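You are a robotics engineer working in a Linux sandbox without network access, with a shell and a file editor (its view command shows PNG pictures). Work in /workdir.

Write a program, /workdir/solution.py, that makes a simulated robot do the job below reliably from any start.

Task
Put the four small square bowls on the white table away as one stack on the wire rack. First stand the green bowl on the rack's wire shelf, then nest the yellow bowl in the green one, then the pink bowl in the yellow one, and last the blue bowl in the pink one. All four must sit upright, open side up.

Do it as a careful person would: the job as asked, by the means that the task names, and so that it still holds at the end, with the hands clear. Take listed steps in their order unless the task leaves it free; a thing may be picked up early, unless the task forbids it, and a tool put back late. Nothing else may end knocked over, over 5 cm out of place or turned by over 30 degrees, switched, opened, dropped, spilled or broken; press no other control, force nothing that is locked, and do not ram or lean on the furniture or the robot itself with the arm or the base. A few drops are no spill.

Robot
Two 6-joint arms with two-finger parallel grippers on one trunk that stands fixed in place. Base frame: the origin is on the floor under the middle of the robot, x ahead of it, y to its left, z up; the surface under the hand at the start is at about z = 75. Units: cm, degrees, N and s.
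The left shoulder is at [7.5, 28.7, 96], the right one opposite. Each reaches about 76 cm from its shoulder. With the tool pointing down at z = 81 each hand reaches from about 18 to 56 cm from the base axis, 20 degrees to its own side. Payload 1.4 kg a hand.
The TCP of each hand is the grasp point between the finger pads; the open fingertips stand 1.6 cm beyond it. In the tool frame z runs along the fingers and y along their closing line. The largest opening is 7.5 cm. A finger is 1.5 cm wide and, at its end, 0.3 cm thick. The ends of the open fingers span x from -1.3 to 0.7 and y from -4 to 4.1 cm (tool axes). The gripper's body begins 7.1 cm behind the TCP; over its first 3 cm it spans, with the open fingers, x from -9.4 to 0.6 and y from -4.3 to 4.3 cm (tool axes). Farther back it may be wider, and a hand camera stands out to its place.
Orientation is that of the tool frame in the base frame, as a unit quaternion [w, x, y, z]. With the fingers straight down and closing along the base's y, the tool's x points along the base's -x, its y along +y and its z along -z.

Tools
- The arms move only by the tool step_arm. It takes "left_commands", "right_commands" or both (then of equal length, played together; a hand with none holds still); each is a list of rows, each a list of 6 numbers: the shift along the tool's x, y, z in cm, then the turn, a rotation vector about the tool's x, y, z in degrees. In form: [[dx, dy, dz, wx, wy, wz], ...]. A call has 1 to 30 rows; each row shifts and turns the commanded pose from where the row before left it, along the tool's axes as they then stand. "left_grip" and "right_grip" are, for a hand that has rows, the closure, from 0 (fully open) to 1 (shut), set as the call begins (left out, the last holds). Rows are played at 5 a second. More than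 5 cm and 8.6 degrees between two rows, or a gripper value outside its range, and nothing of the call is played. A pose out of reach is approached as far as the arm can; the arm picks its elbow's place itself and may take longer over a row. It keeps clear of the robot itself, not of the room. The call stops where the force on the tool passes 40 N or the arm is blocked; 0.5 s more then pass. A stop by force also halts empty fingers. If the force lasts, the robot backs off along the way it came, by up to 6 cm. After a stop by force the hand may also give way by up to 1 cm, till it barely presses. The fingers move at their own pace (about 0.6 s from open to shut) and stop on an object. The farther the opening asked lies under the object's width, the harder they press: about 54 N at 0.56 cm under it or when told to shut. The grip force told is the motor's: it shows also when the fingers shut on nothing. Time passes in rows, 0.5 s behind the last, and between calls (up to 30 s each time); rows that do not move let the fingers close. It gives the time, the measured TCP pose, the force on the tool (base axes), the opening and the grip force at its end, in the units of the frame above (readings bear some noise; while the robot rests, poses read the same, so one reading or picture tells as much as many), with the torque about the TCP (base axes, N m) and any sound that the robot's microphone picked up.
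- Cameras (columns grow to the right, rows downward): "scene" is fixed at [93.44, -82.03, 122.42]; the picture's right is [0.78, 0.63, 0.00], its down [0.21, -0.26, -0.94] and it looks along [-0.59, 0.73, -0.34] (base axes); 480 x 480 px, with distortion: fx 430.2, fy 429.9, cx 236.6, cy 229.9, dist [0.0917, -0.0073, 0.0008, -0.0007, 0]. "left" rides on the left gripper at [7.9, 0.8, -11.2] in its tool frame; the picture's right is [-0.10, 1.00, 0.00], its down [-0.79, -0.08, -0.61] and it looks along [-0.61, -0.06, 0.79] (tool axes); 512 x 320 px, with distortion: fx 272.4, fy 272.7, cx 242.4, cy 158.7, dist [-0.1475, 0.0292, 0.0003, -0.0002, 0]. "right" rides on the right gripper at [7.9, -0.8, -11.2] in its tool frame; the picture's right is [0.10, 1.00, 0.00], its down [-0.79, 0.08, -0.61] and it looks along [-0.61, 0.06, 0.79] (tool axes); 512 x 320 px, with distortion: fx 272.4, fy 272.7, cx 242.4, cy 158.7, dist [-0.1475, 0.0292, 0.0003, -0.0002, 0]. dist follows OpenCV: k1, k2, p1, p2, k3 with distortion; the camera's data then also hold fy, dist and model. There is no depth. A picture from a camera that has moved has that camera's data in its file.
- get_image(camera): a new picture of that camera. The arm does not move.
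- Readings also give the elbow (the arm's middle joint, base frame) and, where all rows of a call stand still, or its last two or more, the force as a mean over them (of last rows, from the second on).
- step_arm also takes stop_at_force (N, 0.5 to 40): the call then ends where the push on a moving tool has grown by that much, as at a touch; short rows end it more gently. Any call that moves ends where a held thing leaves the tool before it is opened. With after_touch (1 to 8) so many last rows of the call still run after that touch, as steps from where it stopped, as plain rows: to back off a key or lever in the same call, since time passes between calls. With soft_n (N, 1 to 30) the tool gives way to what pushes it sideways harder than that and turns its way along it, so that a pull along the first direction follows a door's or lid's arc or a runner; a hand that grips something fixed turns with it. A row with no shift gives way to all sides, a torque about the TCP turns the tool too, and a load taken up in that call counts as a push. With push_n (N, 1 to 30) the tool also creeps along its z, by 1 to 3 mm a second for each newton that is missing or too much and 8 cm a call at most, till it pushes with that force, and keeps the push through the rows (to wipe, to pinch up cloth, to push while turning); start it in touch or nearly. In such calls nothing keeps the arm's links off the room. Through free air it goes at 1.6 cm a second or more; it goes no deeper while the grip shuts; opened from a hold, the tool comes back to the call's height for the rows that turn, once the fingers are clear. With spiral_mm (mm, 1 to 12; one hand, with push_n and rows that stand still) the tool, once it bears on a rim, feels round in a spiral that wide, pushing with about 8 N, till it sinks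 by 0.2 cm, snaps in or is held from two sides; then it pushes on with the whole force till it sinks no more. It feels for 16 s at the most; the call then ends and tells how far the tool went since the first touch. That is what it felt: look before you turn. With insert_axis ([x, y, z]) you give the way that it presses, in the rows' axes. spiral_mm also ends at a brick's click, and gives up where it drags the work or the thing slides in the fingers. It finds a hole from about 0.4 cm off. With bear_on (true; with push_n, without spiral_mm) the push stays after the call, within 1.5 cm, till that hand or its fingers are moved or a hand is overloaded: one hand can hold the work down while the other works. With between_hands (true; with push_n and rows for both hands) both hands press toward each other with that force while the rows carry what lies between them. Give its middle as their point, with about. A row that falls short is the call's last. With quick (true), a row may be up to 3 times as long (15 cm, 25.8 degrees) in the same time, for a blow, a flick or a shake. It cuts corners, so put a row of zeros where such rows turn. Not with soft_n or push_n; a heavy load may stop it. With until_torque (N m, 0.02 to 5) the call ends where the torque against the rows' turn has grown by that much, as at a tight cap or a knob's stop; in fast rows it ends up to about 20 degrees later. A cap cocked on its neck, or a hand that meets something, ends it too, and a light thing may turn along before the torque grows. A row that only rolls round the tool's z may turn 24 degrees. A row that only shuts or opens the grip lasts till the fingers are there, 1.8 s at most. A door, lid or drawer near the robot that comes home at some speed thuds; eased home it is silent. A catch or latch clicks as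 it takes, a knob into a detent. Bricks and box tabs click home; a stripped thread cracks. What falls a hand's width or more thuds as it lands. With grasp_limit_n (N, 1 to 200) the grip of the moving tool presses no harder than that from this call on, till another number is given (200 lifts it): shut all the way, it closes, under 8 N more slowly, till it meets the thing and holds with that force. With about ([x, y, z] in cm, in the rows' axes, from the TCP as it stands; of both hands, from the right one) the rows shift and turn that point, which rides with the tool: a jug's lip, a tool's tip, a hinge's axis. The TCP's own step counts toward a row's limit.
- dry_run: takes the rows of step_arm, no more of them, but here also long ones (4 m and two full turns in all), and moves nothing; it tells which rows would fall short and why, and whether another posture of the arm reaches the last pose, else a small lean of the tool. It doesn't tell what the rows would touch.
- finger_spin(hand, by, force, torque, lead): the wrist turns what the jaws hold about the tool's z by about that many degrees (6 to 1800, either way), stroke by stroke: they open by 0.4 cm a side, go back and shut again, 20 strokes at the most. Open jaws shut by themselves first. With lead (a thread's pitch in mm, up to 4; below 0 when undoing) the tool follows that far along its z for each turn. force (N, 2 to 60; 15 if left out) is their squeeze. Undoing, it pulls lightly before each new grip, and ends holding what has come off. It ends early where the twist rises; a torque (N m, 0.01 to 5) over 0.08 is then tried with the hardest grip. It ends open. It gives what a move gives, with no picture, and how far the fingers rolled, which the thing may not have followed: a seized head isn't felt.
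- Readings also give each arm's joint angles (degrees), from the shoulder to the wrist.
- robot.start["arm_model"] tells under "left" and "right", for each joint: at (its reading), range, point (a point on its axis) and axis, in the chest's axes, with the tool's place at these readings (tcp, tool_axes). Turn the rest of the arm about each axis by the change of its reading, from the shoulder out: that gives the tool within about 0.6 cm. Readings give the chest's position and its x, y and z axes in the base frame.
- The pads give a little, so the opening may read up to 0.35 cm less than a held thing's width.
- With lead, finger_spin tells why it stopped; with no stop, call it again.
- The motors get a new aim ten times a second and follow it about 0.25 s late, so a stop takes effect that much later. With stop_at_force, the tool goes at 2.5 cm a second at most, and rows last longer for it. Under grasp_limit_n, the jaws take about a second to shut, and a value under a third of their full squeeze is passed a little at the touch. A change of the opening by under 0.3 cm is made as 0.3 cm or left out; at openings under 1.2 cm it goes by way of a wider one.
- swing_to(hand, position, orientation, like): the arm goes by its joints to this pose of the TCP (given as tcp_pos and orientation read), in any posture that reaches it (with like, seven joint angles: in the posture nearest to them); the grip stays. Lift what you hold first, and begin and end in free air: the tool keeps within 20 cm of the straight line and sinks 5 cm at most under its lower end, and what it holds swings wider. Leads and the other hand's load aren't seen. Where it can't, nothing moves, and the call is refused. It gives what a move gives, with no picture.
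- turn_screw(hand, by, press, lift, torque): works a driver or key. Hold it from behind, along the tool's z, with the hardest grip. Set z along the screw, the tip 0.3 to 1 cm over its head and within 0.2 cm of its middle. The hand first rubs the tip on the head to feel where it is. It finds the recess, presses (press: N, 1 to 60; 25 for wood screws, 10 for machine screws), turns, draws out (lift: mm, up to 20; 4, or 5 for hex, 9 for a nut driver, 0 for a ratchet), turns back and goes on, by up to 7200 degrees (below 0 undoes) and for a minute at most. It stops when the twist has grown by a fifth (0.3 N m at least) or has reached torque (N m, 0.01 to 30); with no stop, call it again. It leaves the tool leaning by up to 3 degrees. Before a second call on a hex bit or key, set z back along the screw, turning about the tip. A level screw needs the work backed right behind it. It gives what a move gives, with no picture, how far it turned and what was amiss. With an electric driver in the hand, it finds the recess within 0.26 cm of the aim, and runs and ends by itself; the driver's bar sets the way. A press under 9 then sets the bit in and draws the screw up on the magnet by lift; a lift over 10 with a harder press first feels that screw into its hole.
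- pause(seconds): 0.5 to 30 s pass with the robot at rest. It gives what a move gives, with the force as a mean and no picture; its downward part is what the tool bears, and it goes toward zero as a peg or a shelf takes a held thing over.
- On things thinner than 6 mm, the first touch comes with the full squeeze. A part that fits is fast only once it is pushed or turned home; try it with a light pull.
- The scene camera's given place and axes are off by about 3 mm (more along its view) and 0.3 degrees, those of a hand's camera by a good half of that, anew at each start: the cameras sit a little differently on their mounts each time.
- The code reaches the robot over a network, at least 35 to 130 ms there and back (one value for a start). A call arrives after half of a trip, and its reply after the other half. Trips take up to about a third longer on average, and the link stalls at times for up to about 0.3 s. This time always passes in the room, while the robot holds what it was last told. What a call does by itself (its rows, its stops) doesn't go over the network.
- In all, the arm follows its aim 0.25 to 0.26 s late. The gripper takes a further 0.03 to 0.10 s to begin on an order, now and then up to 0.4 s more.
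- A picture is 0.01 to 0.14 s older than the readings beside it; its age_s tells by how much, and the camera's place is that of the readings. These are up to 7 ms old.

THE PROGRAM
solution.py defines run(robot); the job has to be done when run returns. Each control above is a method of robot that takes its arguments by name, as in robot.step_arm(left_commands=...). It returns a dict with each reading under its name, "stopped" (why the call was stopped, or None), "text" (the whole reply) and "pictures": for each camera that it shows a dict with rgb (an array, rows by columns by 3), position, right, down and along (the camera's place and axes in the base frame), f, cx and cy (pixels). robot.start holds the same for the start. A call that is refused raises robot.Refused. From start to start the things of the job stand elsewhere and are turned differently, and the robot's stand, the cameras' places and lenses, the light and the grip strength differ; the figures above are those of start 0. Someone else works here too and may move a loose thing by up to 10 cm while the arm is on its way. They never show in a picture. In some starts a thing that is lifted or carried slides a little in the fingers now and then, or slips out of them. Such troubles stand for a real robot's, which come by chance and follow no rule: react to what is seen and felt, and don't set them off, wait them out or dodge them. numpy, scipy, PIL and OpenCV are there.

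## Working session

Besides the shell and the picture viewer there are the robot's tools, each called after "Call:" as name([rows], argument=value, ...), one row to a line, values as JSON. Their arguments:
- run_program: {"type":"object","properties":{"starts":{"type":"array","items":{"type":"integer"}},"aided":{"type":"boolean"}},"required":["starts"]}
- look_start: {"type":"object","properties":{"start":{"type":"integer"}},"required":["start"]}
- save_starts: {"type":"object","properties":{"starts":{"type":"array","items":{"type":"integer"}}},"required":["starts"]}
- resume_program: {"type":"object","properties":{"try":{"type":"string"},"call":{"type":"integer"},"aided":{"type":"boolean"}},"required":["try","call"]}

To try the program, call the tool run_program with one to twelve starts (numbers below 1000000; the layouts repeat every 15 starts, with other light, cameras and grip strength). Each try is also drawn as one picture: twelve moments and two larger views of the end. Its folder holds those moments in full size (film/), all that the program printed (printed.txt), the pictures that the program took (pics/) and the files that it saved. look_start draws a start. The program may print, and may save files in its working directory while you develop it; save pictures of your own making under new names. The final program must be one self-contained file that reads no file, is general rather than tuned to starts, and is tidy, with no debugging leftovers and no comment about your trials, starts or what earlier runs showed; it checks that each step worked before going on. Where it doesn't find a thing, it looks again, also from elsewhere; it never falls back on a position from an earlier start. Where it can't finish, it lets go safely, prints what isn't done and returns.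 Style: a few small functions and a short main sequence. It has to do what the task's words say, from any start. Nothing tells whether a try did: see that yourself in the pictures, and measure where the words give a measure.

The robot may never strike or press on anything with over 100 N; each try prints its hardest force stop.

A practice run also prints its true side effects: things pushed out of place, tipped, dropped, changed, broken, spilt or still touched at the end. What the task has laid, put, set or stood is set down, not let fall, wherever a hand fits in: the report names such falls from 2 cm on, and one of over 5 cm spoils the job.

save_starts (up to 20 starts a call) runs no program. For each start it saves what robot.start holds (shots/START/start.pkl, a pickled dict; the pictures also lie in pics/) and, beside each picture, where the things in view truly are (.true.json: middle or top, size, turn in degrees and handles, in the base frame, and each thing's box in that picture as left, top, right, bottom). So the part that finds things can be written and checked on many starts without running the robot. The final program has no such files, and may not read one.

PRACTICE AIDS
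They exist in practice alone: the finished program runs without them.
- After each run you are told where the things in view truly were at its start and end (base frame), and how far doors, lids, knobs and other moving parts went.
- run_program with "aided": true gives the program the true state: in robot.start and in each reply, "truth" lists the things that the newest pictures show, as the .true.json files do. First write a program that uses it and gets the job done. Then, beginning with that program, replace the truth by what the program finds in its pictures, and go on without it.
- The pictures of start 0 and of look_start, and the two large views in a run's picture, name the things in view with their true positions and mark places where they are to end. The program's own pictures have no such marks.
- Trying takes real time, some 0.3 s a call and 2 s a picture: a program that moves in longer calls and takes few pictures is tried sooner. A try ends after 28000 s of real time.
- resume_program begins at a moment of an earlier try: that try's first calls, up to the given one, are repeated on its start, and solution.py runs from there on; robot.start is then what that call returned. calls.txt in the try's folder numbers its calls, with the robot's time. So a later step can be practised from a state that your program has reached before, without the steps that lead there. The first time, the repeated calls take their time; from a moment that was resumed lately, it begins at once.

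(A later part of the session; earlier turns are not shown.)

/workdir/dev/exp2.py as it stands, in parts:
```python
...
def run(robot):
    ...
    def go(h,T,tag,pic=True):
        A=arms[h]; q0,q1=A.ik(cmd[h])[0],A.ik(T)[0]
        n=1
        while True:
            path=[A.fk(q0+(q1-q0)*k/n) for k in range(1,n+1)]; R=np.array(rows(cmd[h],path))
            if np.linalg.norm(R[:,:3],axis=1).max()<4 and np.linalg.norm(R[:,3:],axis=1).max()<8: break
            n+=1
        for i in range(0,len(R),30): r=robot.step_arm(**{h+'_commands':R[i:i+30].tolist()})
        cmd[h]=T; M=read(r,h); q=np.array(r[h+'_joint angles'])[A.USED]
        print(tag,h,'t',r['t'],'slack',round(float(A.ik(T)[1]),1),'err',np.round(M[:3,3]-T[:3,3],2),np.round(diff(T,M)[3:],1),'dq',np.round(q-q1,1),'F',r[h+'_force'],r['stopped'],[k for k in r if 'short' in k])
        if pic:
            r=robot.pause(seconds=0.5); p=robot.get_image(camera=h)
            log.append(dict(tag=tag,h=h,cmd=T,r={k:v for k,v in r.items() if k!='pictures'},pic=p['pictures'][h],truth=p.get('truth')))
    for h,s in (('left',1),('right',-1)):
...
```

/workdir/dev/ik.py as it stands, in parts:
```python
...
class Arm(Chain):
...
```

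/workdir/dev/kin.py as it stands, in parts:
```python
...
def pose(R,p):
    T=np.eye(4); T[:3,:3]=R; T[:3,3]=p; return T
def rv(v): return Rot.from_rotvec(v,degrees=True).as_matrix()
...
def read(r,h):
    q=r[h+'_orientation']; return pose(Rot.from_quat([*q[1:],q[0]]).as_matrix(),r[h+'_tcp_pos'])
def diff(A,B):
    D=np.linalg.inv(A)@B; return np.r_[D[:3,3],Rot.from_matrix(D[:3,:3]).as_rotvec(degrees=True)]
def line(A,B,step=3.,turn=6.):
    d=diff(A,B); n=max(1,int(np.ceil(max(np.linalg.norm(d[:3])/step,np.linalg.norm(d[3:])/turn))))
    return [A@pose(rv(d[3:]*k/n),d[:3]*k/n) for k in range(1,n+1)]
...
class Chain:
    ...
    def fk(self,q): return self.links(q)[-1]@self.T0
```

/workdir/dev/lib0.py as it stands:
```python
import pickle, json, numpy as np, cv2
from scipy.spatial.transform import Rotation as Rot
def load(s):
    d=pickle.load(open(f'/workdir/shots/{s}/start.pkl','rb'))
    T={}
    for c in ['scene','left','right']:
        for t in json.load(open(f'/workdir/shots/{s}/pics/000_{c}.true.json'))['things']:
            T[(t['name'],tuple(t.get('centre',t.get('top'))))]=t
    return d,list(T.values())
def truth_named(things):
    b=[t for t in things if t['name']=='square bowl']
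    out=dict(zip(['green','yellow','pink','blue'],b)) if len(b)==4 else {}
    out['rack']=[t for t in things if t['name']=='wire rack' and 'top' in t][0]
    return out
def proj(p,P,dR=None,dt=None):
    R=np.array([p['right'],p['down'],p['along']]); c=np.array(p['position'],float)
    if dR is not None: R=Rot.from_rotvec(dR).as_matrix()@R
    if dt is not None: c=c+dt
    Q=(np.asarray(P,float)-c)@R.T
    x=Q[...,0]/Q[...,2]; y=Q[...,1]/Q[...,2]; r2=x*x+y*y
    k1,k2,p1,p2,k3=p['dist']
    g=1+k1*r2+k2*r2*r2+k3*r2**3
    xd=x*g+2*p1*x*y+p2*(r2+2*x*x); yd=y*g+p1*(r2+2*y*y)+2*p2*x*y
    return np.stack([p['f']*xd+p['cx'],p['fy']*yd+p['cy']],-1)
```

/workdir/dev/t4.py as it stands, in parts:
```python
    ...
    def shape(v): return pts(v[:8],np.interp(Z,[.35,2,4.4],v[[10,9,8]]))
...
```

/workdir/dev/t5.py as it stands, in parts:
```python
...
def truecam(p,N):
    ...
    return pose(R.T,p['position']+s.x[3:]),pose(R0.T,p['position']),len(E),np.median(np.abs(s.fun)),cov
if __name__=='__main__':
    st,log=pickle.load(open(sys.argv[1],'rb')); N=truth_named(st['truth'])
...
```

Call:
run_program(starts=[0,7,20,10,4,28], aided=true)

```text
start 0: the program ran to its end; ended at 116 s after 93 calls; force stops 0; side effects: none; picture: runs/004_start0/film.png
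truly, at the start (base frame, cm): square bowl middle [51.4, -26.4, 77.2], turned -48.0 degrees; wire rack top [68.1, 0.8, 89.9], turned -90.0 degrees; square bowl middle [31.9, 4.2, 77.2], turned 115.0 degrees; square bowl middle [45.5, 11.0, 77.2], turned -20.0 degrees; yellow bowl top [31.9, 4.2, 75.4], turned 115.0 degrees; square bowl middle [47.1, -10.7, 77.2], turned -169.0 degrees; pink bowl top [45.5, 11.0, 75.4], turned -20.0 degrees
truly, at the end (base frame, cm): square bowl middle [51.4, -26.4, 77.2], turned -48.0 degrees; wire rack top [68.1, 0.8, 89.9], turned -90.0 degrees; square bowl middle [31.9, 4.2, 77.2], turned 115.0 degrees; green bowl top [51.4, -26.4, 75.4], turned -48.0 degrees; square bowl middle [45.5, 11.0, 77.2], turned -20.0 degrees; yellow bowl top [31.9, 4.2, 75.4], turned 115.0 degrees; square bowl middle [47.1, -10.7, 77.2], turned -169.0 degrees
eft t 54.2 slack 11.8 err [-0.01 -0.05 -0.62] [-0.9  0.1  0.1] dq [ 0.2  0.7 -0.2  0.4  0.3 -0.2] F [7.5, -1.9, 1.2] None []
rack left t 57.0 slack 7.3 err [ 0.01  0.24 -0.32] [-0.3  0.1  0.3] dq [-0.3 -0.1  0.8 -0.3 -0.3 -0.6] F [3.9, -2.4, 1.0] None []
rack left t 60.4 slack 12.4 err [ 0.21 -0.   -0.31] [-0.5  0.6 -0.5] dq [-0.   1.  -1.1  0.9 -0.   0.1] F [0.9, -2.2, -0.1] None []
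park left t 64.8 slack 12.3 err [ 0.13 -0.02 -0.16] [ 0.4  0.4 -0.3] dq [-0.1  0.4  0.   0.  -0.4  0.2] F [2.1, 1.4, 0.7] None []
bowls right t 68.5 slack 5.9 err [ 0.18 -0.07 -0.16] [-0.3 -0.1  0. ] dq [-0.4 -0.2  0.7 -0.7 -0.3 -0.4] F [1.8, 2.1, 2.0] None []
bowls right t 72.0 slack 5.1 err [-0.03 -0.08 -0.03] [0.4 0.  0.1] dq [ 0.  -0.5  0.8 -0.6  0.3  0.2] F [2.2, 1.1, 1.1] None []
bowls right t 75.1 slack 5.7 err [ 0.1  -0.01 -0.41] [-0.4  0.6 -0.3] dq [-0.3  0.3  0.5 -0.4 -0.5 -0.5] F [4.0, 3.3, 2.2] None []
bowls right t 78.4 slack 16.8 err [ 0.06  0.15 -0.14] [ 0.4  0.1 -0.7] dq [ 0.4  0.5 -0.2 -0.1  0.3 -0.4] F [-1.5, 1.0, 0.7] None []
bowls right t 80.7 slack 17.9 err [ 0.1   0.03 -0.08] [ 0.1  0.3 -0. ] dq [-0.2  0.5 -0.2  0.1 -0.4 -0.2] F [5.5, 0.8, 3.6] None []
bowls right t 85.8 slack 8.3 err [-0.24  0.13 -0.02] [ 0.1 -0.3 -0.1] dq [ 0.3 -0.5  0.7 -0.3 -0.3  0.2] F [-6.4, -2.6, -5.6] None []
bowls right t 88.3 slack 11.1 err [ 0.22  0.18 -0.21] [-0.2 -0.1 -0.1] dq [-0.3  0.5 -0.1 -0.4 -0.2 -0.3] F [1.9, -0.4, -0.2] None []
bowls right t 91.0 slack 8.9 err [-0.02 -0.   -0.02] [ 0.2 -0.2  0.2] dq [-0.  -0.3  0.5 -0.4 -0.   0.3] F [-0.3, 0.0, -1.0] None []
bowls right t 93.5 slack 11.6 err [ 0.02  0.16 -0.32] [-0.5  0.1  0.1] dq [ 0.2  0.6 -0.1  0.  -0.1  0.3] F [5.6, 2.0, 3.2] None []
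rack right t 97.0 slack 9.9 err [-0.32 -0.01  0.18] [-0.4  0.3 -0.3] dq [ 0.  -0.4  0.   0.7 -0.4 -0.1] F [1.1, -0.3, 0.7] None []
rack right t 101.5 slack 11.9 err [ 0.19 -0.11  0.64] [0.4 0.1 0.7] dq [-0.3 -0.2 -0.8  0.6 -0.   0.4] F [0.2, -0.5, 1.8] None []
rack right t 106.0 slack 12.8 err [ 0.07  0.25 -0.3 ] [ 0.1  0.4 -0.4] dq [ 0.4  0.7 -0.3  0.1  0.3 -0.2] F [-2.2, -2.1, -3.0] None []
rack right t 108.7 slack 8.2 err [-0.36 -0.01  0.  ] [ 0.4  0.3 -0.1] dq [ 0.2 -0.7  0.7  0.4  0.4 -0.3] F [-7.9, -0.5, -2.9] None []
rack right t 111.3 slack 2.1 err [-0.05 -0.27  0.54] [-0.6 -0.  -0.3] dq [-0.4 -0.5 -0.   0.2 -0.6 -0.5] F [-11.4, -3.9, -5.7] None []
park right t 116.4 slack 12.3 err [0.38 0.2  0.17] [-0.1  0.   0.4] dq [ 0.7  0.4 -0.8  0.3  0.1  1.1] F [4.3, -3.1, 3.0] None []

start 7: the program ran to its end; ended at 117 s after 93 calls; force stops 0; side effects: none; picture: runs/004_start7/film.png
truly, at the start (base frame, cm): square bowl middle [66.7, -24.2, 77.2], turned 8.0 degrees; wire rack top [76.3, 6.6, 89.9], turned -90.0 degrees; square bowl middle [37.9, -0.5, 77.2], turned -15.0 degrees; green bowl top [66.7, -24.2, 75.4], turned 8.0 degrees; square bowl middle [52.2, 16.2, 77.2], turned -149.0 degrees; yellow bowl top [37.9, -0.5, 75.4], turned -15.0 degrees; square bowl middle [54.9, -10.8, 77.2], turned -110.0 degrees; pink bowl top [52.2, 16.2, 75.4], turned -149.0 degrees
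truly, at the end (base frame, cm): square bowl middle [66.7, -24.2, 77.2], turned 8.0 degrees; wire rack top [76.3, 6.6, 89.9], turned -90.0 degrees; square bowl middle [37.9, -0.5, 77.2], turned -15.0 degrees; green bowl top [66.7, -24.2, 75.4], turned 8.0 degrees; square bowl middle [52.2, 16.2, 77.2], turned -149.0 degrees; yellow bowl top [37.9, -0.5, 75.4], turned -15.0 degrees; square bowl middle [54.9, -10.8, 77.2], turned -110.0 degrees; pink bowl top [52.2, 16.2, 75.4], turned -149.0 degrees
rack left t 53.8 slack 7.8 err [ 0.15 -0.09 -0.6 ] [-0.8  0.6  0.6] dq [-0.3  1.  -0.7  0.5 -0.8 -0.4] F [9.5, -4.0, 3.3] None []
rack left t 57.5 slack 4.7 err [ 0.05 -0.08  0.13] [-0.5 -0.5  0.2] dq [ 0.3 -0.5  0.4 -0.6  0.8  0.6] F [-8.0, -1.2, -2.3] None []
rack left t 62.4 slack 7.2 err [ 0.17 -0.01 -0.6 ] [ 1.  -0.  -0.5] dq [-0.2  1.2 -0.9  0.8 -0.4  0.4] F [9.7, -2.3, 3.5] None []
park left t 67.6 slack 12.3 err [0.33 0.23 0.08] [ 0.1 -0.5  0.6] dq [ 0.1  0.5 -0.6 -0.3 -0.1 -0.4] F [0.1, -0.1, 0.8] None []
bowls right t 72.0 slack 4.3 err [-0.21 -0.21  0.18] [ 0.1 -0.2  0.6] dq [-0.2 -0.8  0.8 -0.2 -0.2  0.5] F [-8.0, -4.3, -5.0] None []
bowls right t 74.5 slack 7.7 err [ 0.16  0.11 -0.35] [-0.6 -0.  -0.3] dq [-0.2  0.5 -0.1 -0.2 -0.6 -0.4] F [2.7, 1.5, 0.9] None []
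bowls right t 77.2 slack 5.0 err [ 0.   -0.17  0.2 ] [ 0.4 -0.5 -0.6] dq [-0.2 -0.9  0.8 -0.6 -0.  -0.7] F [1.2, 1.0, 0.7] None []
bowls right t 79.5 slack 7.9 err [-0.12  0.14 -0.22] [-0.6  0.2  0.2] dq [ 0.2  0.5 -0.2  0.3 -0.2  0.3] F [4.3, 2.0, 3.2] None []
bowls right t 84.5 slack 13.3 err [ 0.08 -0.09 -0.27] [0.5 0.  0.1] dq [-0.1  0.5 -0.1  0.2  0.1 -0.1] F [5.1, 2.2, 2.9] None []
bowls right t 87.9 slack 2.7 err [-0.21  0.1   0.23] [-0.2 -0.5  0.1] dq [ 0.2 -0.9  1.  -0.5 -0.   0.3] F [-9.6, -5.7, -5.2] None []
bowls right t 90.0 slack 3.4 err [-0.05  0.03 -0.37] [-0.4  0.5  0.3] dq [-0.1  0.1  0.8 -0.4 -0.6  0.1] F [3.2, 3.0, 2.5] None []
bowls right t 92.5 slack 5.5 err [-0.12  0.27 -0.37] [-0.4  0.5  0. ] dq [ 0.3  0.6 -0.1 -0.  -0.2  0.4] F [-0.9, -0.5, -1.1] None []
bowls right t 94.8 slack 7.8 err [ 0.14  0.13 -0.16] [ 0.1 -0.   0.1] dq [ 0.1  0.2  0.  -0.4  0.1  0.4] F [5.2, 1.3, 2.4] None []
rack right t 98.1 slack 2.7 err [-0.2  -0.16  0.33] [-0.3  0.  -0. ] dq [-0.1 -0.8  0.6  0.2 -0.4 -0.2] F [-9.9, -8.7, -4.6] None []
rack right t 101.7 slack 1.3 err [ 0.02 -0.    0.57] [-0.5  0.1  0.3] dq [-0.1 -0.1 -0.8  0.4 -0.3 -0.1] F [-8.3, -9.8, -2.9] None []
rack right t 105.1 slack 2.6 err [ 0.07  0.13 -0.73] [0.2 0.5 0.2] dq [ 0.1  0.7  0.1 -0.3  0.2  0.3] F [8.3, 5.1, 2.4] None []
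rack right t 108.8 slack 2.2 err [-0.36 -0.08  0.79] [ 0.5  0.  -0.2] dq [-0.  -1.8  1.6 -0.5  0.2  0.2] F [1.7, 0.8, 2.2] None []
rack right t 111.4 slack 1.2 err [-0.1   0.12  0.57] [ 0.5 -0.3  0.5] dq [ 0.  -0.4 -0.2  0.  -0.   0.6] F [-13.4, -8.6, -5.3] None []
park right t 117.4 slack 12.3 err [ 0.42 -0.27  0.01] [ 0.1 -0.1 -0.8] dq [ 0.3  0.9 -0.8 -0.2  0.2 -0.5] F [2.8, -1.8, 3.5] None []

start 20: the program crashed; ended at 6 s after 5 calls; force stops 0; side effects: none; picture: runs/004_start20/film.png
truly, at the start (base frame, cm): square bowl middle [73.1, -23.0, 77.2], turned -148.0 degrees; wire rack top [67.2, 11.6, 89.9], turned -90.0 degrees; square bowl middle [30.8, 13.3, 77.2], turned -127.0 degrees; green bowl top [73.1, -23.0, 75.4], turned -148.0 degrees; square bowl middle [45.3, 19.1, 77.2], turned -95.0 degrees; yellow bowl top [30.8, 13.3, 75.4], turned -127.0 degrees; square bowl middle [49.4, -5.7, 77.2], turned -87.0 degrees; pink bowl top [45.3, 19.1, 75.4], turned -95.0 degrees; wire rack middle [67.4, 11.2, 83.5], turned -90.0 degrees
truly, at the end (base frame, cm): square bowl middle [73.1, -23.0, 77.2], turned -148.0 degrees; wire rack top [67.2, 11.6, 89.9], turned -90.0 degrees; square bowl middle [30.8, 13.3, 77.2], turned -127.0 degrees; green bowl top [73.1, -23.0, 75.4], turned -148.0 degrees; square bowl middle [45.3, 19.1, 77.2], turned -95.0 degrees; yellow bowl top [30.8, 13.3, 75.4], turned -127.0 degrees; square bowl middle [49.4, -5.7, 77.2], turned -87.0 degrees; pink bowl top [45.3, 19.1, 75.4], turned -95.0 degrees
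up left t 1.3 slack 10.3 err [ 0.   -0.04 -0.08] [-0.1  0.5  0. ] dq [ 0.   0.5 -0.2  0.2 -0.1  0. ] F [3.8, -1.4, 0.1] None []
swing 2.1 [ 0.03  0.02 -0.08] None
park left t 4.5 slack 12.3 err [-0.02  0.02 -0.08] [-0.2  0.3 -0.2] dq [ 0.1  0.3 -0.1  0.1  0.3  0.3] F [3.8, 1.3, 3.7] None []
up right t 5.9 slack 4.7 err [ 0.15  0.04 -1.72] [-0.   0.8 -0.1] dq [ 0.   0.2  3.8 -3.4  0.  -0.1] F [-0.5, -0.1, -1.7] None []
Traceback (most recent call last):
  File "solution.py", line 81, in run
    r=robot.swing_to(hand=h,position=T[:3,3].tolist(),orientation=np.roll(Rot.from_matrix(T[:3,:3]).as_quat(),1).tolist()); print('swing',r['t'],np.round(read(r,h)[:3,3]-T[:3,3],2),r['stopped'])
Refused: it found no way there; nothing moved

start 10: the program ran to its end; ended at 129 s after 93 calls; force stops 0; side effects: none; picture: runs/004_start10/film.png
truly, at the start (base frame, cm): square bowl middle [54.8, -39.4, 77.2], turned 46.0 degrees; wire rack top [70.8, -11.9, 89.9], turned -135.0 degrees; square bowl middle [42.4, 10.6, 77.2], turned -40.0 degrees; green bowl top [54.8, -39.4, 75.4], turned 46.0 degrees; square bowl middle [61.2, 9.9, 77.2], turned -10.0 degrees; yellow bowl top [42.4, 10.6, 75.4], turned -40.0 degrees; square bowl middle [51.5, -4.4, 77.2], turned 138.0 degrees; pink bowl top [61.2, 9.9, 75.4], turned -10.0 degrees
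truly, at the end (base frame, cm): square bowl middle [54.8, -39.4, 77.2], turned 46.0 degrees; wire rack top [70.8, -11.9, 89.9], turned -135.0 degrees; square bowl middle [42.4, 10.6, 77.2], turned -40.0 degrees; green bowl top [54.8, -39.4, 75.4], turned 46.0 degrees; square bowl middle [61.2, 9.9, 77.2], turned -10.0 degrees; yellow bowl top [42.4, 10.6, 75.4], turned -40.0 degrees; square bowl middle [51.5, -4.4, 77.2], turned 138.0 degrees; pink bowl top [61.2, 9.9, 75.4], turned -10.0 degrees
k left t 55.7 slack 2.4 err [0.11 0.03 0.33] [-0.3 -0.4  0. ] dq [ 0.  -0.  -0.6  0.3  0.4  0.3] F [-12.8, -0.4, -4.4] None []
rack left t 60.8 slack 4.8 err [ 0.09  0.09 -0.79] [ 1.1  0.1 -0.7] dq [-0.2  0.6 -0.   0.3 -0.3  0.5] F [-0.2, 1.4, -2.2] None []
rack left t 64.8 slack 4.5 err [-0.18  0.38  0.1 ] [0.  0.5 0.1] dq [-0.2 -0.7  0.5  0.6 -0.4 -0.2] F [-9.8, 7.4, -4.6] None []
park left t 70.9 slack 12.3 err [ 0.3   0.09 -0.02] [-0.2 -0.3 -0.2] dq [ 0.3  0.2 -0.1 -0.5  0.4  0.5] F [3.4, 0.6, 2.4] None []
bowls right t 75.0 slack 4.3 err [-0.13 -0.18  0.07] [-0.2  0.1  0.6] dq [-0.1 -0.4  0.3  0.2 -0.1  0.5] F [-4.9, -5.8, -4.2] None []
bowls right t 77.6 slack 4.2 err [-0.19  0.06  0.3 ] [ 0.4 -0.   0.3] dq [ 0.4 -0.6  0.3 -0.1  0.3  0.7] F [-10.6, -4.7, -5.0] None []
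bowls right t 82.8 slack 9.7 err [ 0.04 -0.03 -0.36] [0.9 0.  0. ] dq [-0.   0.7 -0.6  0.7  0.2 -0.1] F [2.2, 0.8, 0.1] None []
bowls right t 87.2 slack 1.5 err [ 0.02 -0.04  0.25] [-0.2 -0.5  0.5] dq [-0.1 -0.4  0.2 -0.1 -0.4  0.4] F [-9.5, -8.3, -5.8] None []
bowls right t 89.7 slack 4.4 err [ 0.   -0.11 -0.24] [0.3 0.4 0.4] dq [ 0.   0.   0.4 -0.2  0.4  0.3] F [7.8, 2.8, 3.8] None []
bowls right t 92.1 slack 5.8 err [ 0.02 -0.04 -0.49] [-0.5  0.6  0. ] dq [-0.1  0.5  0.3 -0.1 -0.3 -0.1] F [6.2, 5.5, 4.3] None []
bowls right t 95.6 slack 9.1 err [ 0.04  0.11 -0.29] [ 0.8  0.2 -0.4] dq [ 0.4  0.9 -0.7  0.5  0.6 -0.1] F [3.4, 4.1, 2.4] None []
bowls right t 100.7 slack 11.6 err [-0.06  0.15 -0.32] [-0.7 -0.2  0.2] dq [ 0.1  0.6 -0.4  0.3 -0.2  0.4] F [5.6, 5.4, 2.3] None []
bowls right t 106.9 slack 3.5 err [-0.08  0.07  0.22] [-0.3 -0.5 -0.4] dq [ 0.3 -0.5  0.2 -0.2  0.6 -0. ] F [-10.1, -4.6, -4.9] None []
rack right t 112.0 slack 7.0 err [ 0.1   0.11 -0.56] [-0.7  0.5  0.4] dq [ 0.1  0.9 -0.3  0.4  0.1  0.2] F [1.9, 0.0, 0.0] None []
rack right t 114.8 slack 2.3 err [ 0.07 -0.28  0.49] [ 0.5 -0.6 -0.3] dq [-0.2 -0.7  0.3 -0.3  0.1 -0.3] F [7.8, 0.1, 4.0] None []
rack right t 117.3 slack 8.2 err [ 0.09  0.   -0.26] [-0.1  0.7 -0. ] dq [-0.   0.8 -0.8  0.6 -0.  -0.2] F [7.8, 0.2, 3.7] None []
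rack right t 120.8 slack 1.2 err [ 0.   -0.05  0.54] [-0.8 -0.1 -0.5] dq [-0.2 -0.5  0.  -0.3 -0.5 -0.5] F [-13.3, -2.9, -5.4] None []
rack right t 124.8 slack 19.9 err [ 0.03 -0.05 -0.3 ] [-0.   0.6  0. ] dq [ 0.   0.4 -0.1  0.3  0.2 -0. ] F [3.2, 1.8, 1.1] None []
park right t 128.9 slack 12.3 err [ 0.18  0.09 -0.35] [-0.4  0.6 -0.4] dq [ 0.3  0.5  0.3 -0.3 -0.3 -0.1] F [-0.5, 0.3, -1.4] None []

start 4: the program ran to its end; ended at 116 s after 93 calls; force stops 0; side effects: none; picture: runs/004_start4/film.png
truly, at the start (base frame, cm): square bowl middle [31.3, -52.3, 77.2], turned 176.0 degrees; wire rack top [58.7, -37.6, 89.9], turned -135.0 degrees; square bowl middle [30.5, -7.0, 77.2], turned 31.0 degrees; green bowl top [31.3, -52.3, 75.4], turned 176.0 degrees; square bowl middle [49.0, -12.8, 77.2], turned 22.0 degrees; yellow bowl top [30.5, -7.0, 75.4], turned 31.0 degrees; square bowl middle [35.7, -26.5, 77.2], turned -122.0 degrees; pink bowl top [49.0, -12.8, 75.4], turned 22.0 degrees; wire rack middle [58.6, -38.0, 83.5], turned -135.0 degrees
truly, at the end (base frame, cm): square bowl middle [31.3, -52.3, 77.2], turned 176.0 degrees; wire rack top [58.7, -37.6, 89.9], turned -135.0 degrees; square bowl middle [30.5, -7.0, 77.2], turned 31.0 degrees; green bowl top [31.3, -52.3, 75.4], turned 176.0 degrees; square bowl middle [49.0, -12.8, 77.2], turned 22.0 degrees; yellow bowl top [30.5, -7.0, 75.4], turned 31.0 degrees; square bowl middle [35.7, -26.5, 77.2], turned -122.0 degrees; pink bowl top [49.0, -12.8, 75.4], turned 22.0 degrees; wire rack middle [58.6, -38.0, 83.5], turned -135.0 degrees
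.4 slack 2.0 err [-0.21  0.1   0.3 ] [-0.3 -0.5  0.6] dq [ 0.2 -1.6  2.4 -1.4  0.2 -0.3] F [-12.2, 8.6, -6.7] None []
rack left t 51.9 slack 4.2 err [ 0.22  0.1  -0.81] [ 1.2 -0.1 -0.7] dq [-0.4  1.1 -1.   1.  -0.6  0.3] F [6.7, -5.6, 2.2] None []
rack left t 54.4 slack 2.4 err [-0.19  0.03  0.24] [-0.4 -0.   0.5] dq [ 0.2 -1.2  1.9 -1.2  0.4 -0.1] F [0.1, -0.1, 0.7] None []
park left t 60.7 slack 12.3 err [0.56 0.28 0.07] [ 0.3 -0.3  0.6] dq [ 0.2  1.1 -1.2 -0.2 -0.2 -0.4] F [3.1, -0.2, 1.1] None []
bowls right t 63.3 slack 9.5 err [-0.04 -0.23  0.17] [-0.3 -0.4 -0.3] dq [-0.2 -0.5  0.2  0.1  0.3 -0.4] F [-0.6, -1.0, -0.6] None []
bowls right t 66.8 slack 17.4 err [ 0.06 -0.06 -0.  ] [ 0.2  0.5 -0. ] dq [ 0.1  0.4 -0.4  0.3  0.3  0. ] F [4.9, 2.5, 1.8] None []
bowls right t 70.7 slack 15.2 err [-0.09 -0.1  -0.22] [-0.7 -0.2  0.6] dq [-0.3 -0.2  0.4 -0.2 -0.6  0.2] F [0.9, -3.0, -1.4] None []
bowls right t 74.4 slack 12.0 err [-0.17 -0.13 -0.02] [ 0.4 -0.1 -0.5] dq [ 0.3 -0.5  0.7 -0.   0.5 -0.2] F [-1.1, 0.5, -0.6] None []
bowls right t 79.3 slack 16.1 err [ 0.01  0.   -0.13] [-0.  -0.5  0.5] dq [-0.2  0.2 -0.1  0.  -0.4  0.4] F [0.8, 0.1, -0.1] None []
bowls right t 83.4 slack 10.7 err [ 0.01  0.1  -0.1 ] [ 0.3  0.3 -0.6] dq [ 0.5 -0.1  0.4 -0.4  0.4 -0.1] F [0.2, 2.0, 0.1] None []
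bowls right t 86.3 slack 11.8 err [-0.11  0.05 -0.28] [-0.5  0.5 -0.1] dq [-0.2  0.1  0.6 -0.4 -0.6 -0.2] F [2.8, 1.6, 2.7] None []
bowls right t 90.0 slack 17.7 err [ 0.02 -0.06  0.01] [ 0.4 -0.2 -0.3] dq [ 0.1  0.3 -0.4  0.3  0.4 -0.4] F [2.6, 2.2, 2.5] None []
bowls right t 95.9 slack 17.1 err [-0.02  0.01 -0.29] [-0.5 -0.2  0.2] dq [-0.2  0.2  0.4 -0.2 -0.4  0. ] F [1.4, 0.5, 1.4] None []
rack right t 100.0 slack 11.4 err [-0.16  0.21 -0.37] [-0.2  0.9 -0.6] dq [ 0.7 -0.2  0.8  0.1  0.7 -0.1] F [-1.3, 1.5, -3.6] None []
rack right t 104.5 slack 16.0 err [-0.16 -0.1   0.34] [-0.4 -0.1 -0.1] dq [-0.3 -0.4 -0.2  0.3 -0.3 -0.3] F [0.1, -0.9, 1.7] None []
rack right t 106.7 slack 11.0 err [-0.36 -0.02 -0.15] [-0.1 -0.5  0.2] dq [-0.2 -1.   1.4 -0.6  0.3  0.2] F [-5.3, 4.0, -6.2] None []
rack right t 110.7 slack 20.0 err [-0.06 -0.03 -0.06] [0.1 0.5 0.4] dq [ 0.   0.3 -0.2  0.5  0.4  0.3] F [-0.1, 1.9, -0.8] None []
rack right t 113.4 slack 6.0 err [-0.25  0.   -0.1 ] [-0.3 -0.6 -0.2] dq [-0.1 -1.5  2.1 -1.3 -0.3 -0.3] F [-4.9, -1.1, -4.8] None []
park right t 116.3 slack 12.3 err [-0.31  0.03  0.15] [ 0.3  0.2 -0.3] dq [-0.  -0.2 -0.1  0.6  0.3 -0.4] F [3.1, -2.2, 2.3] None []

start 28: the program crashed; ended at 5 s after 5 calls; force stops 0; side effects: none; picture: runs/004_start28/film.png
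truly, at the start (base frame, cm): square bowl middle [69.4, -20.6, 77.2], turned 114.0 degrees; wire rack top [68.1, 11.6, 89.9], turned -90.0 degrees; square bowl middle [32.1, 11.9, 77.2], turned -178.0 degrees; green bowl top [69.4, -20.6, 75.4], turned 114.0 degrees; square bowl middle [45.4, 26.5, 77.2], turned -175.0 degrees; yellow bowl top [32.1, 11.9, 75.4], turned -178.0 degrees; square bowl middle [49.5, 6.0, 77.2], turned 30.0 degrees; pink bowl top [45.4, 26.5, 75.4], turned -175.0 degrees; wire rack middle [68.3, 11.2, 83.5], turned -90.0 degrees
truly, at the end (base frame, cm): square bowl middle [69.4, -20.6, 77.2], turned 114.0 degrees; wire rack top [68.1, 11.6, 89.9], turned -90.0 degrees; square bowl middle [32.1, 11.9, 77.2], turned -178.0 degrees; green bowl top [69.4, -20.6, 75.4], turned 114.0 degrees; square bowl middle [45.4, 26.5, 77.2], turned -175.0 degrees; yellow bowl top [32.1, 11.9, 75.4], turned -178.0 degrees; square bowl middle [49.5, 6.0, 77.2], turned 30.0 degrees; pink bowl top [45.4, 26.5, 75.4], turned -175.0 degrees
up left t 0.8 slack 11.5 err [ 0.    0.05 -0.02] [-0.2  0.5 -0.1] dq [-0.1  0.5 -0.3  0.4  0.   0. ] F [2.4, -0.9, 1.8] None []
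swing 1.5 [ 0.    0.03 -0.03] None
park left t 3.6 slack 12.4 err [-0.01 -0.06  0.  ] [-0.3  0.6 -0.5] dq [ 0.3  0.4 -0.3  0.5  0.4  0.7] F [0.0, -1.0, -1.7] None []
up right t 5.0 slack 4.7 err [ 0.12  0.   -1.51] [-0.   0.8  0. ] dq [ 0.   0.3  3.3 -2.7 -0.1 -0.1] F [-2.6, -0.1, -2.5] None []
Traceback (most recent call last):
  File "solution.py", line 81, in run
    r=robot.swing_to(hand=h,position=T[:3,3].tolist(),orientation=np.roll(Rot.from_matrix(T[:3,:3]).as_quat(),1).tolist()); print('swing',r['t'],np.round(read(r,h)[:3,3]-T[:3,3],2),r['stopped'])
Refused: it found no way there; nothing moved
```

```bash
cd /workdir; cat > dev/t10.py <<'E'
import sys; sys.path.insert(0,'dev')
from t5 import *
import os
from ik import Arm
D={}
if os.path.exists('dev/cal.pkl'): D=pickle.load(open('dev/cal.pkl','rb'))
for f in ['runs/003_start29/log.pkl']+[f'runs/004_start{s}/log.pkl' for s in (0,7,10,4)]:
    if (f,'left') in D: continue
    st,log=pickle.load(open(f,'rb'))[:2]; N=truth_named(st['truth'])
    for h in ('left','right'):
        ch=Arm(st,h); D[f,h]=(ch,[])
        for L in log:
            if L['h']!=h: continue
            r=L['r']; q=np.array(r[h+'_joint angles'])[ch.USED]; T=read(r,h); o=truecam(L['pic'],N)
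            if o is None or o[3]>.4 or o[2]<3: continue
            Ct,Cr,n,e,cov=o; cov=cov+np.diag([np.radians(.15)**2]*3+[.05**2]*3)
            D[f,h][1].append((q,T,Ct,Cr,np.linalg.cholesky(np.linalg.inv(cov)).T,L['tag']))
pickle.dump(D,open('dev/cal.pkl','wb'))
def models(name,ch,q,T,x):
    if name=='joint': return ch.fk(q+x[:6])@np.linalg.inv(ch.fk(q))@T
    if name=='rotonly':
        M=ch.fk(q+x[:6])@np.linalg.inv(ch.fk(q))@T; M[:3,3]=T[:3,3]+x[12:15]; return M
    if name=='joint+shift':
        M=ch.fk(q+x[:6])@np.linalg.inv(ch.fk(q))@T; M[:3,3]+=x[12:15]; return M
    if name=='joint+base':
        return pose(rv(x[15:18]),x[12:15]+ch.base-rv(x[15:18])@ch.base)@ch.fk(q+x[:6])@np.linalg.inv(ch.fk(q))@T
for (f,h),(ch,DD) in D.items():
    print(f,h,len(DD))
    if len(DD)<3: continue
    E=np.array([np.r_[(Tt:=d[2]@np.linalg.inv(d[3])@d[1])[:3,3]-d[1][:3,3],np.linalg.norm(diff(d[1],Tt)[3:])] for d in DD]); print('   raw mean',E.mean(0),'sd',E.std(0))
    for name in ('joint','rotonly','joint+shift'):
        def err(x,d):
            q,T,Ct,Cr,W,_=d; Cm=models(name,ch,q,T,x)@np.linalg.inv(T)@Cr@pose(rv(x[6:9]),x[9:12])
            return np.r_[Rot.from_matrix(Ct[:3,:3].T@Cm[:3,:3]).as_rotvec(),Ct[:3,3]-Cm[:3,3]]
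        s=least_squares(lambda x:np.r_[np.hstack([d[4]@err(x,d) for d in DD]),x[:6]/3,x[6:9]/.15,x[9:12]/.12,x[12:15]/1,x[15:]/1],np.zeros(18))
        print('   ',name,round(np.sqrt(np.mean(s.fun**2)),2),s.x[:6],s.x[9:12],s.x[12:15])
E
time python3 dev/t10.py
```

```text
runs/003_start29/log.pkl left 8
   raw mean [-0.18  0.53  0.14  3.04] sd [0.11 0.16 0.25 0.17]
    joint 1.36 [-1.05  0.62 -0.25  2.15 -0.51  0.17] [-0.03  0.45  0.01] [0. 0. 0.]
    rotonly 1.15 [-1.02  0.95  0.95  0.95 -0.56  0.11] [-0.03 -0.13 -0.35] [ 0.14  0.45 -0.05]
    joint+shift 0.6 [-0.67 -0.14  2.63  0.37 -0.49  0.46] [-0.06  0.04 -0.06] [ 0.87 -0.09  1.16]
runs/003_start29/log.pkl right 13
   raw mean [-0.08 -0.4   0.03  1.91] sd [0.13 0.22 0.19 0.24]
    joint 1.44 [ 0.01  0.39 -0.24  0.95  1.39 -0.44] [ 0.06  0.   -0.04] [0. 0. 0.]
    rotonly 1.31 [ 0.    0.54  0.54  0.54  1.2  -0.52] [ 0.08 -0.2  -0.25] [ 0.25 -0.4  -0.07]
    joint+shift 0.94 [ 0.26 -0.72  0.9   1.33  1.28 -0.21] [ 0.13  0.1  -0.17] [ 0.82  0.07 -0.21]
runs/004_start0/log.pkl left 9
   raw mean [0.28 0.08 0.22 2.95] sd [0.4  0.08 0.17 0.37]
    joint 1.01 [ 0.55  0.2  -0.29 -0.21  1.14 -2.14] [-0.01 -0.08 -0.29] [0. 0. 0.]
    rotonly 0.96 [-0.37 -0.09 -0.09 -0.09  1.05 -3.08] [ 0.2  -0.12 -0.31] [ 0.04 -0.16  0.08]
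    joint+shift 0.85 [-0.45  0.75  1.41 -2.38  1.01 -3.12] [-0.03 -0.18 -0.15] [-0.7  -0.34  1.21]
runs/004_start0/log.pkl right 9
   raw mean [-0.57 -0.26  0.04  3.24] sd [0.18 0.16 0.14 0.15]
    joint 0.75 [ 0.26 -0.79  1.12 -0.22  1.25  3.14] [ 0.14  0.06 -0.18] [0. 0. 0.]
    rotonly 0.64 [-0.05  0.03  0.03  0.03  1.3   2.87] [ 0.25  0.06 -0.03] [-0.32 -0.41  0.01]
    joint+shift 0.58 [-0.47 -0.06  0.47 -0.39  1.17  2.41] [ 0.04  0.04 -0.  ] [-0.75  0.07  0.2 ]
runs/004_start7/log.pkl left 9
   raw mean [-0.41 -0.6   0.51  2.99] sd [0.19 0.47 0.27 0.26]
    joint 1.37 [ 0.79 -1.24  1.92 -3.45  0.4   0.79] [-0.25  0.02 -0.7 ] [0. 0. 0.]
    rotonly 1.56 [ 0.17 -0.97 -0.96 -0.97  0.42  0.15] [-0.09 -0.03 -0.62] [-0.01 -0.77  0.15]
    joint+shift 0.7 [-0.13  0.28 -0.51 -2.73  0.36 -0.1 ] [-0.2  -0.07 -0.07] [-1.44 -0.08  0.12]
runs/004_start7/log.pkl right 9
   raw mean [-0.23 -0.88 -0.33  3.3 ] sd [0.17 0.11 0.21 0.32]
    joint 0.85 [-1.45  1.41 -1.63  3.32 -1.67 -1.75] [ 0.05 -0.02 -0.05] [0. 0. 0.]
    rotonly 1.01 [-1.47  1.09  1.09  1.09 -1.63 -1.78] [ 0.08 -0.18  0.09] [-0.2  -0.89 -0.07]
    joint+shift 0.72 [-1.18  0.45  0.2   2.54 -1.65 -1.5 ] [ 0.08 -0.06 -0.13] [0.52 0.06 0.19]
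runs/004_start10/log.pkl left 9
   raw mean [-0.11 -0.49  0.16  4.6 ] sd [0.1  0.2  0.27 0.24]
    joint 1.34 [ 1.79 -0.93  1.61 -2.41  3.34 -0.91] [-0.23  0.14 -0.15] [0. 0. 0.]
    rotonly 1.28 [ 0.98 -0.68 -0.68 -0.68  3.41 -1.75] [ 0.04  0.19 -0.18] [-0.06 -0.5  -0.07]
    joint+shift 0.81 [ 0.25 -0.26 -0.82 -0.88  3.08 -2.39] [-0.11  0.05  0.11] [-1.   -0.81 -0.51]
runs/004_start10/log.pkl right 10
   raw mean [-0.38 -0.12 -0.49  1.77] sd [0.15 0.18 0.2  0.16]
    joint 0.89 [-0.19  0.54 -0.    1.24 -0.34  0.18] [0.   0.03 0.1 ] [0. 0. 0.]
    rotonly 0.97 [-0.62  0.64  0.64  0.64 -0.35 -0.24] [ 0.02 -0.    0.08] [-0.32 -0.22 -0.47]
    joint+shift 0.84 [-0.48 -0.1   0.41  1.5  -0.44 -0.08] [-0.    0.04  0.02] [ 0.17  0.38 -0.3 ]
runs/004_start4/log.pkl left 10
   raw mean [-0.27  0.57 -0.25  2.04] sd [0.22 0.24 0.13 0.19]
    joint 0.73 [-0.12 -0.03  0.19  0.88  0.7   1.37] [-0.15 -0.17 -0.1 ] [0. 0. 0.]
    rotonly 0.68 [0.39 0.31 0.31 0.31 0.98 1.84] [-0.27 -0.22 -0.1 ] [-0.05  0.47 -0.12]
    joint+shift 0.69 [ 0.15  0.21 -0.45  1.2   0.79  1.62] [-0.16 -0.17 -0.09] [ 0.08  0.2  -0.14]
runs/004_start4/log.pkl right 9
   raw mean [-0.25 -0.14 -0.4   2.75] sd [0.16 0.36 0.18 0.25]
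    joint 1.04 [-0.31  0.4  -0.31  1.33  0.52  2.03] [ 0.2  -0.11  0.33] [0. 0. 0.]
    rotonly 1.19 [-0.9   0.52  0.52  0.52  0.71  1.47] [ 0.3  -0.21  0.31] [-0.17 -0.27  0.02]
    joint+shift 0.81 [-0.64 -0.89  1.47  0.88  0.51  1.71] [0.18 0.03 0.07] [ 0.52  0.45 -0.02]
real	0m22.535s
user	0m21.850s
sys	0m0.375s
```

```bash
mkdir -p /workdir/src; cd /workdir; cat > src/a_geo.py <<'E'
"""Stack the four square bowls on the wire rack: green, then yellow, pink and blue nested in it.

The bowls are wider than the jaws open, so each is pinched by the middle of one wall. The scene camera tells roughly
where things are; every grasp and every release is aimed and checked with the camera of the hand that does it.
Lengths are in cm, angles in degrees, and poses are 4 x 4 matrices (or arrays of them).
"""
import itertools
from dataclasses import dataclass

import cv2
import numpy as np
from scipy import ndimage
from scipy.optimize import least_squares
from scipy.spatial.transform import Rotation

ORDER = ("green", "yellow", "pink", "blue")
TABLE = 75.0
SHELF = TABLE + 14.9
RIM = 4.4             # a bowl's height
WALL_SLOPE = 15.0
NEST = 1.1            # how much higher a nested bowl stands than the one that holds it
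# A bowl's outside as rings: height, half width, exponent of the rounded square.
BOWL_RINGS = [(4.4, 4.60, 2.8), (4.2, 4.65, 2.8), (3.0, 4.35, 2.9), (2.0, 4.05, 2.95),
              (1.3, 3.69, 3.5), (0.7, 3.19, 4.1), (0.35, 2.73, 4.4), (0.0, 2.15, 4.4)]
# The rack's bars from the middle of its footprint: one end, the other end, thickness.
RACK_BARS = ([((x, y, 0.5), (x, y, 14.0), 1.15) for x in (-15.75, 15.75) for y in (-9.95, 9.95)]
             + [((x, -9.5, 16.55), (x, 9.5, 16.55), 1.1) for x in (-15.75, 15.75)]
             + [((-15, y, 15.0), (15, y, 15.0), 0.8) for y in (-9.9, 9.9)])
RACK_WIRES = [((-13, y, 14.8), (13, y, 14.8), 0.0) for y in (-6.6, -3.3, 0, 3.3, 6.6)]


class Trouble(Exception):
    """A step did not work."""


# ---------------------------------------------------------------- geometry

def pose(position=(0, 0, 0), rotvec=(0, 0, 0)):
    """The pose, or array of poses, with this position and rotation vector."""
    position, rotvec = np.broadcast_arrays(np.asarray(position, float), np.asarray(rotvec, float))
    T = np.zeros(position.shape[:-1] + (4, 4))
    T[..., :3, :3] = Rotation.from_rotvec(rotvec.reshape(-1, 3).copy(), degrees=True).as_matrix().reshape(T.shape[:-2] + (3, 3))
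    T[..., :3, 3] = position
    T[..., 3, 3] = 1
    return T


def upright(x, y, z, yaw):
    x, y, z, yaw = np.broadcast_arrays(x, y, z, yaw)
    return pose(np.stack([x, y, z], -1), yaw[..., None] * [0, 0, 1])


def apply(T, points):
    return points @ np.swapaxes(T[..., :3, :3], -1, -2) + T[..., None, :3, 3]


def between(A, B):
    """The shift and turn, along A's axes, that lead from pose A to pose B."""
    D = np.linalg.inv(A) @ B
    return np.concatenate([D[..., :3, 3], Rotation.from_matrix(D[..., :3, :3]).as_rotvec(degrees=True)], -1)


def yaw_of(T):
    return np.degrees(np.arctan2(T[1, 0] - T[0, 1], T[0, 0] + T[1, 1]))


def tilt_of(T):
    return np.degrees(np.arccos(np.clip(T[..., 2, 2], -1, 1)))


def ring(height, half, exponent, count):
    a = np.linspace(0, 2 * np.pi, count, endpoint=False)
    r = half / (np.abs(np.cos(a)) ** exponent + np.abs(np.sin(a)) ** exponent) ** (1 / exponent)
    return np.stack([r * np.cos(a), r * np.sin(a), np.full(count, height)], 1)


def spread(a, b, step):
    """Points from a to b, at most a step apart."""
    return np.linspace(a, b, int(np.linalg.norm(np.subtract(b, a)) / step) + 2)


BOWL = np.vstack([ring(*r, 56) for r in BOWL_RINGS])
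E
cat > dev/rack1.py <<'E'
import sys,glob,os,time; sys.path.insert(0,'dev'); sys.path.insert(0,'src')
from lib0 import load,truth_named
from a_geo import *
class Pic:
    def __init__(s,p):
        s.rgb=p['rgb']; s.T=np.eye(4); s.T[:3,:3]=Rotation.from_matrix(np.c_[p['right'],p['down'],p['along']]).as_matrix(); s.T[:3,3]=p['position']
        K=np.array([[p['f'],0,p['cx']],[0,p.get('fy',p['f']),p['cy']],[0,0,1]]); H,W=s.rgb.shape[:2]
        s.f=p['f']; s.c=np.array([p['cx'],p['cy']])
        Kn=K.copy(); Kn[1,1]=s.f
        mx,my=cv2.initUndistortRectifyMap(K,np.array(p['dist'],float),None,Kn,(W,H),cv2.CV_32FC1)
        s.im=cv2.remap(s.rgb,mx,my,cv2.INTER_CUBIC,borderMode=cv2.BORDER_REPLICATE)
    def project(s,P,T=None):
        Q=apply(np.linalg.inv(s.T if T is None else T),P); return s.f*Q[...,:2]/np.maximum(Q[...,2:],1)+s.c
NB=16
def edge_maps(im,reach):
    g=np.log(cv2.GaussianBlur(im.astype(np.float32).mean(-1),(0,0),.7)+20); gy,gx=np.gradient(g); maps=[]
    for a in np.arange(NB)*np.pi/NB:
        k=np.zeros((15,15),np.float32); t=np.linspace(-6,6,40); np.add.at(k,(np.rint(7+t*np.sin(a)).astype(int),np.rint(7+t*np.cos(a)).astype(int)),1/40)
        maps.append(np.abs(cv2.filter2D(gy*np.float32(np.cos(a))-gx*np.float32(np.sin(a)),-1,k)))
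    maps=np.array(maps); best=maps.max(0)
    maps=maps*(maps/(best+1e-6))**4
    maps=np.maximum(maps-2*np.median(best),0); maps=maps/(maps+.015)
    return np.array([cv2.dilate(m,np.ones((reach,reach),np.uint8)) for m in maps])
def samples(bars,step):
    P=[];D=[]
    for a,b,w in bars:
        p=spread(a,b,step); P.append(p); D.append(np.tile((p[-1]-p[0])/np.linalg.norm(p[-1]-p[0]),(len(p),1)))
    return np.vstack(P),np.vstack(D)
P1,D1=samples(RACK_BARS,4.5); P2,D2=samples(RACK_WIRES,9); P=np.vstack([P1,P2]); Dr=np.vstack([D1,D2])
def score(pic,maps,T):
    uv=pic.project(apply(T,P)); d=pic.project(apply(T,P+Dr))-uv; H,W=maps.shape[1:]
    b=np.rint(np.arctan2(d[...,1],d[...,0])*NB/np.pi).astype(int)%NB; u,v=np.rint(uv[...,0]).astype(int),np.rint(uv[...,1]).astype(int)
    ok=(u>=0)&(u<W)&(v>=0)&(v<H); u=u.clip(0,W-1); v=v.clip(0,H-1)
    val=maps[b,v,u]-.5*maps[(b+NB//4)%NB,v,u]/2-.5*maps[(b-NB//4)%NB,v,u]/2
    return np.where(ok,val,.15).mean(-1)
if __name__=='__main__':
  for s in sorted(int(os.path.basename(p)) for p in glob.glob('shots/*')):
    d,T=load(s); r=truth_named(T)['rack']; pic=Pic(d['pictures']['scene']); t0=time.time()
    m=edge_maps(pic.im,9); x,y=[a.ravel() for a in np.meshgrid(np.arange(24,95,2.),np.arange(-80,81,2.))]
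    C=np.vstack([np.c_[x,y,0*x+yaw,score(pic,m,upright(x,y,TABLE,yaw))] for yaw in range(0,180,6)])
    m=edge_maps(pic.im,3); out=[]
    C=C[np.argsort(-C[:,3])[:3000]]
    for i in range(12):
        c=C[0]; C=C[(np.hypot(*(C[:,:2]-c[:2]).T)>4)|(np.abs((C[:,2]-c[2]+90)%180-90)>12)]
        g=c[:3]+np.array(list(itertools.product(np.arange(-2.5,2.6,.5),np.arange(-2.5,2.6,.5),np.arange(-6,6.1,1.5))))
        sc=score(pic,m,upright(g[:,0],g[:,1],TABLE,g[:,2])); out.append([*g[sc.argmax()],sc.max(),i])
        if not len(C): break
    out=np.array(sorted(out,key=lambda o:-o[3])); b=out[0]; far=[o for o in out if np.hypot(*(o[:2]-b[:2]))>4 or abs((o[2]-b[2]+90)%180-90)>10]
    print(s,np.round(b[:2]-r['top'][:2],1),(b[2]-r['yaw']+90)%180-90,'score %.2f next %.2f rank %d t %.1f'%(b[3],far[0][3],b[4],time.time()-t0))
E
python3 dev/rack1.py
```

```text
0 [ 0.9 -0.3] 0.0 score 0.56 next 0.52 rank 1 t 1.3
1 [-0.8 -2.5] -9.0 score 0.46 next 0.45 rank 3 t 1.2
2 [-0.5 -1.2] 0.0 score 0.65 next 0.41 rank 0 t 1.3
3 [-0.1 -0.9] 0.0 score 0.70 next 0.44 rank 0 t 1.3
4 [1.3 1.1] 0.0 score 0.61 next 0.49 rank 0 t 1.1
5 [ 0.8 -3.6] 0.0 score 0.53 next 0.45 rank 0 t 1.2
6 [0.5 5.9] 0.0 score 0.51 next 0.49 rank 0 t 1.2
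7 [-0.3 -0.6] 0.0 score 0.50 next 0.31 rank 0 t 1.2
8 [ 0.4 -1.1] 1.5 score 0.60 next 0.35 rank 0 t 1.3
9 [2.4 1.7] 0.0 score 0.50 next 0.45 rank 1 t 1.3
10 [ 0.7 -0.6] 3.0 score 0.70 next 0.49 rank 0 t 1.4
11 [0.9 1.2] 0.0 score 0.65 next 0.52 rank 0 t 1.2
12 [-0.1 -0.4] 1.5 score 0.56 next 0.38 rank 0 t 1.2
15 [ 1.4 -1.3] 0.0 score 0.63 next 0.52 rank 0 t 1.3
16 [-0.2 -0.9] 1.5 score 0.60 next 0.38 rank 0 t 1.7
17 [-0.5 -2.2] -1.5 score 0.68 next 0.51 rank 0 t 1.3
18 [ 0.4 -0.9] 0.0 score 0.57 next 0.43 rank 3 t 1.3
19 [-1.2 -1.9] 0.0 score 0.56 next 0.49 rank 0 t 1.3
20 [-0.2 -0.6] 0.0 score 0.59 next 0.39 rank 0 t 1.3
21 [-0.5 -2.1] 0.0 score 0.67 next 0.43 rank 0 t 1.3
22 [0.7 1.9] 0.0 score 0.57 next 0.54 rank 0 t 1.2
23 [-1.1 -1.1] 0.0 score 0.71 next 0.59 rank 1 t 1.1
24 [ 0.9 -0.3] -1.5 score 0.57 next 0.45 rank 0 t 1.3
25 [-0.3 -0.1] 0.0 score 0.62 next 0.45 rank 0 t 1.4
26 [-1.1  2.2] 0.0 score 0.58 next 0.51 rank 1 t 1.3
27 [-0.1 -0.9] 0.0 score 0.65 next 0.44 rank 0 t 1.3
28 [ 0.4 -1.1] 0.0 score 0.59 next 0.33 rank 0 t 1.4
29 [-1.1  2.1] 0.0 score 0.53 next 0.52 rank 0 t 1.3
30 [ 0.4 -1.8] -1.5 score 0.60 next 0.48 rank 0 t 1.4
31 [ 0.2 -0.5] 0.0 score 0.67 next 0.48 rank 1 t 1.3
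32 [-2.  -2.2] 0.0 score 0.57 next 0.39 rank 0 t 1.3
33 [-0.1 -1.9] 0.0 score 0.61 next 0.33 rank 0 t 1.2
34 [-0.2 -1.9] 1.5 score 0.62 next 0.58 rank 0 t 1.0
35 [-1.2 -0.6] 0.0 score 0.65 next 0.38 rank 0 t 1.1
36 [-0.5  0.4] 0.0 score 0.57 next 0.45 rank 1 t 1.2
37 [-0.3 -1.1] 0.0 score 0.66 next 0.48 rank 0 t 1.2
43 [14.4 64.9] 73.5 score 0.44 next 0.44 rank 9 t 1.1
44 [-0.6  1.1] 0.0 score 0.59 next 0.53 rank 0 t 1.1
```

```bash
cd /workdir; cat > dev/rack2.py <<'E'
import sys; sys.path.insert(0,'dev')
from rack1 import *
import pickle
from PIL import Image, ImageDraw
tiles=[]
for s in (0,7,10,4):
    st,log,_=pickle.load(open(f'runs/004_start{s}/log.pkl','rb')); r=truth_named(st['truth'])['rack']
    for L in [L for L in log if L['tag']=='rack'][1::3]:
        pic=Pic(L['pic']); im=Image.fromarray(pic.im); D=ImageDraw.Draw(im)
        T=upright(*r['top'][:2],TABLE,r['yaw'])@pose((.3,.1,0))
        for a,b,w in RACK_BARS: D.line(pic.project(apply(T,np.array([a,b],float))).ravel().tolist(),fill='red')
        tiles.append(im)
w,h=tiles[0].size; M=Image.new('RGB',(w*3,h*4))
for i,t in enumerate(tiles): M.paste(t,(w*(i%3),h*(i//3)))
M.save('dev/z.png')
E
python3 dev/rack2.py
```

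```text
(no output)
```

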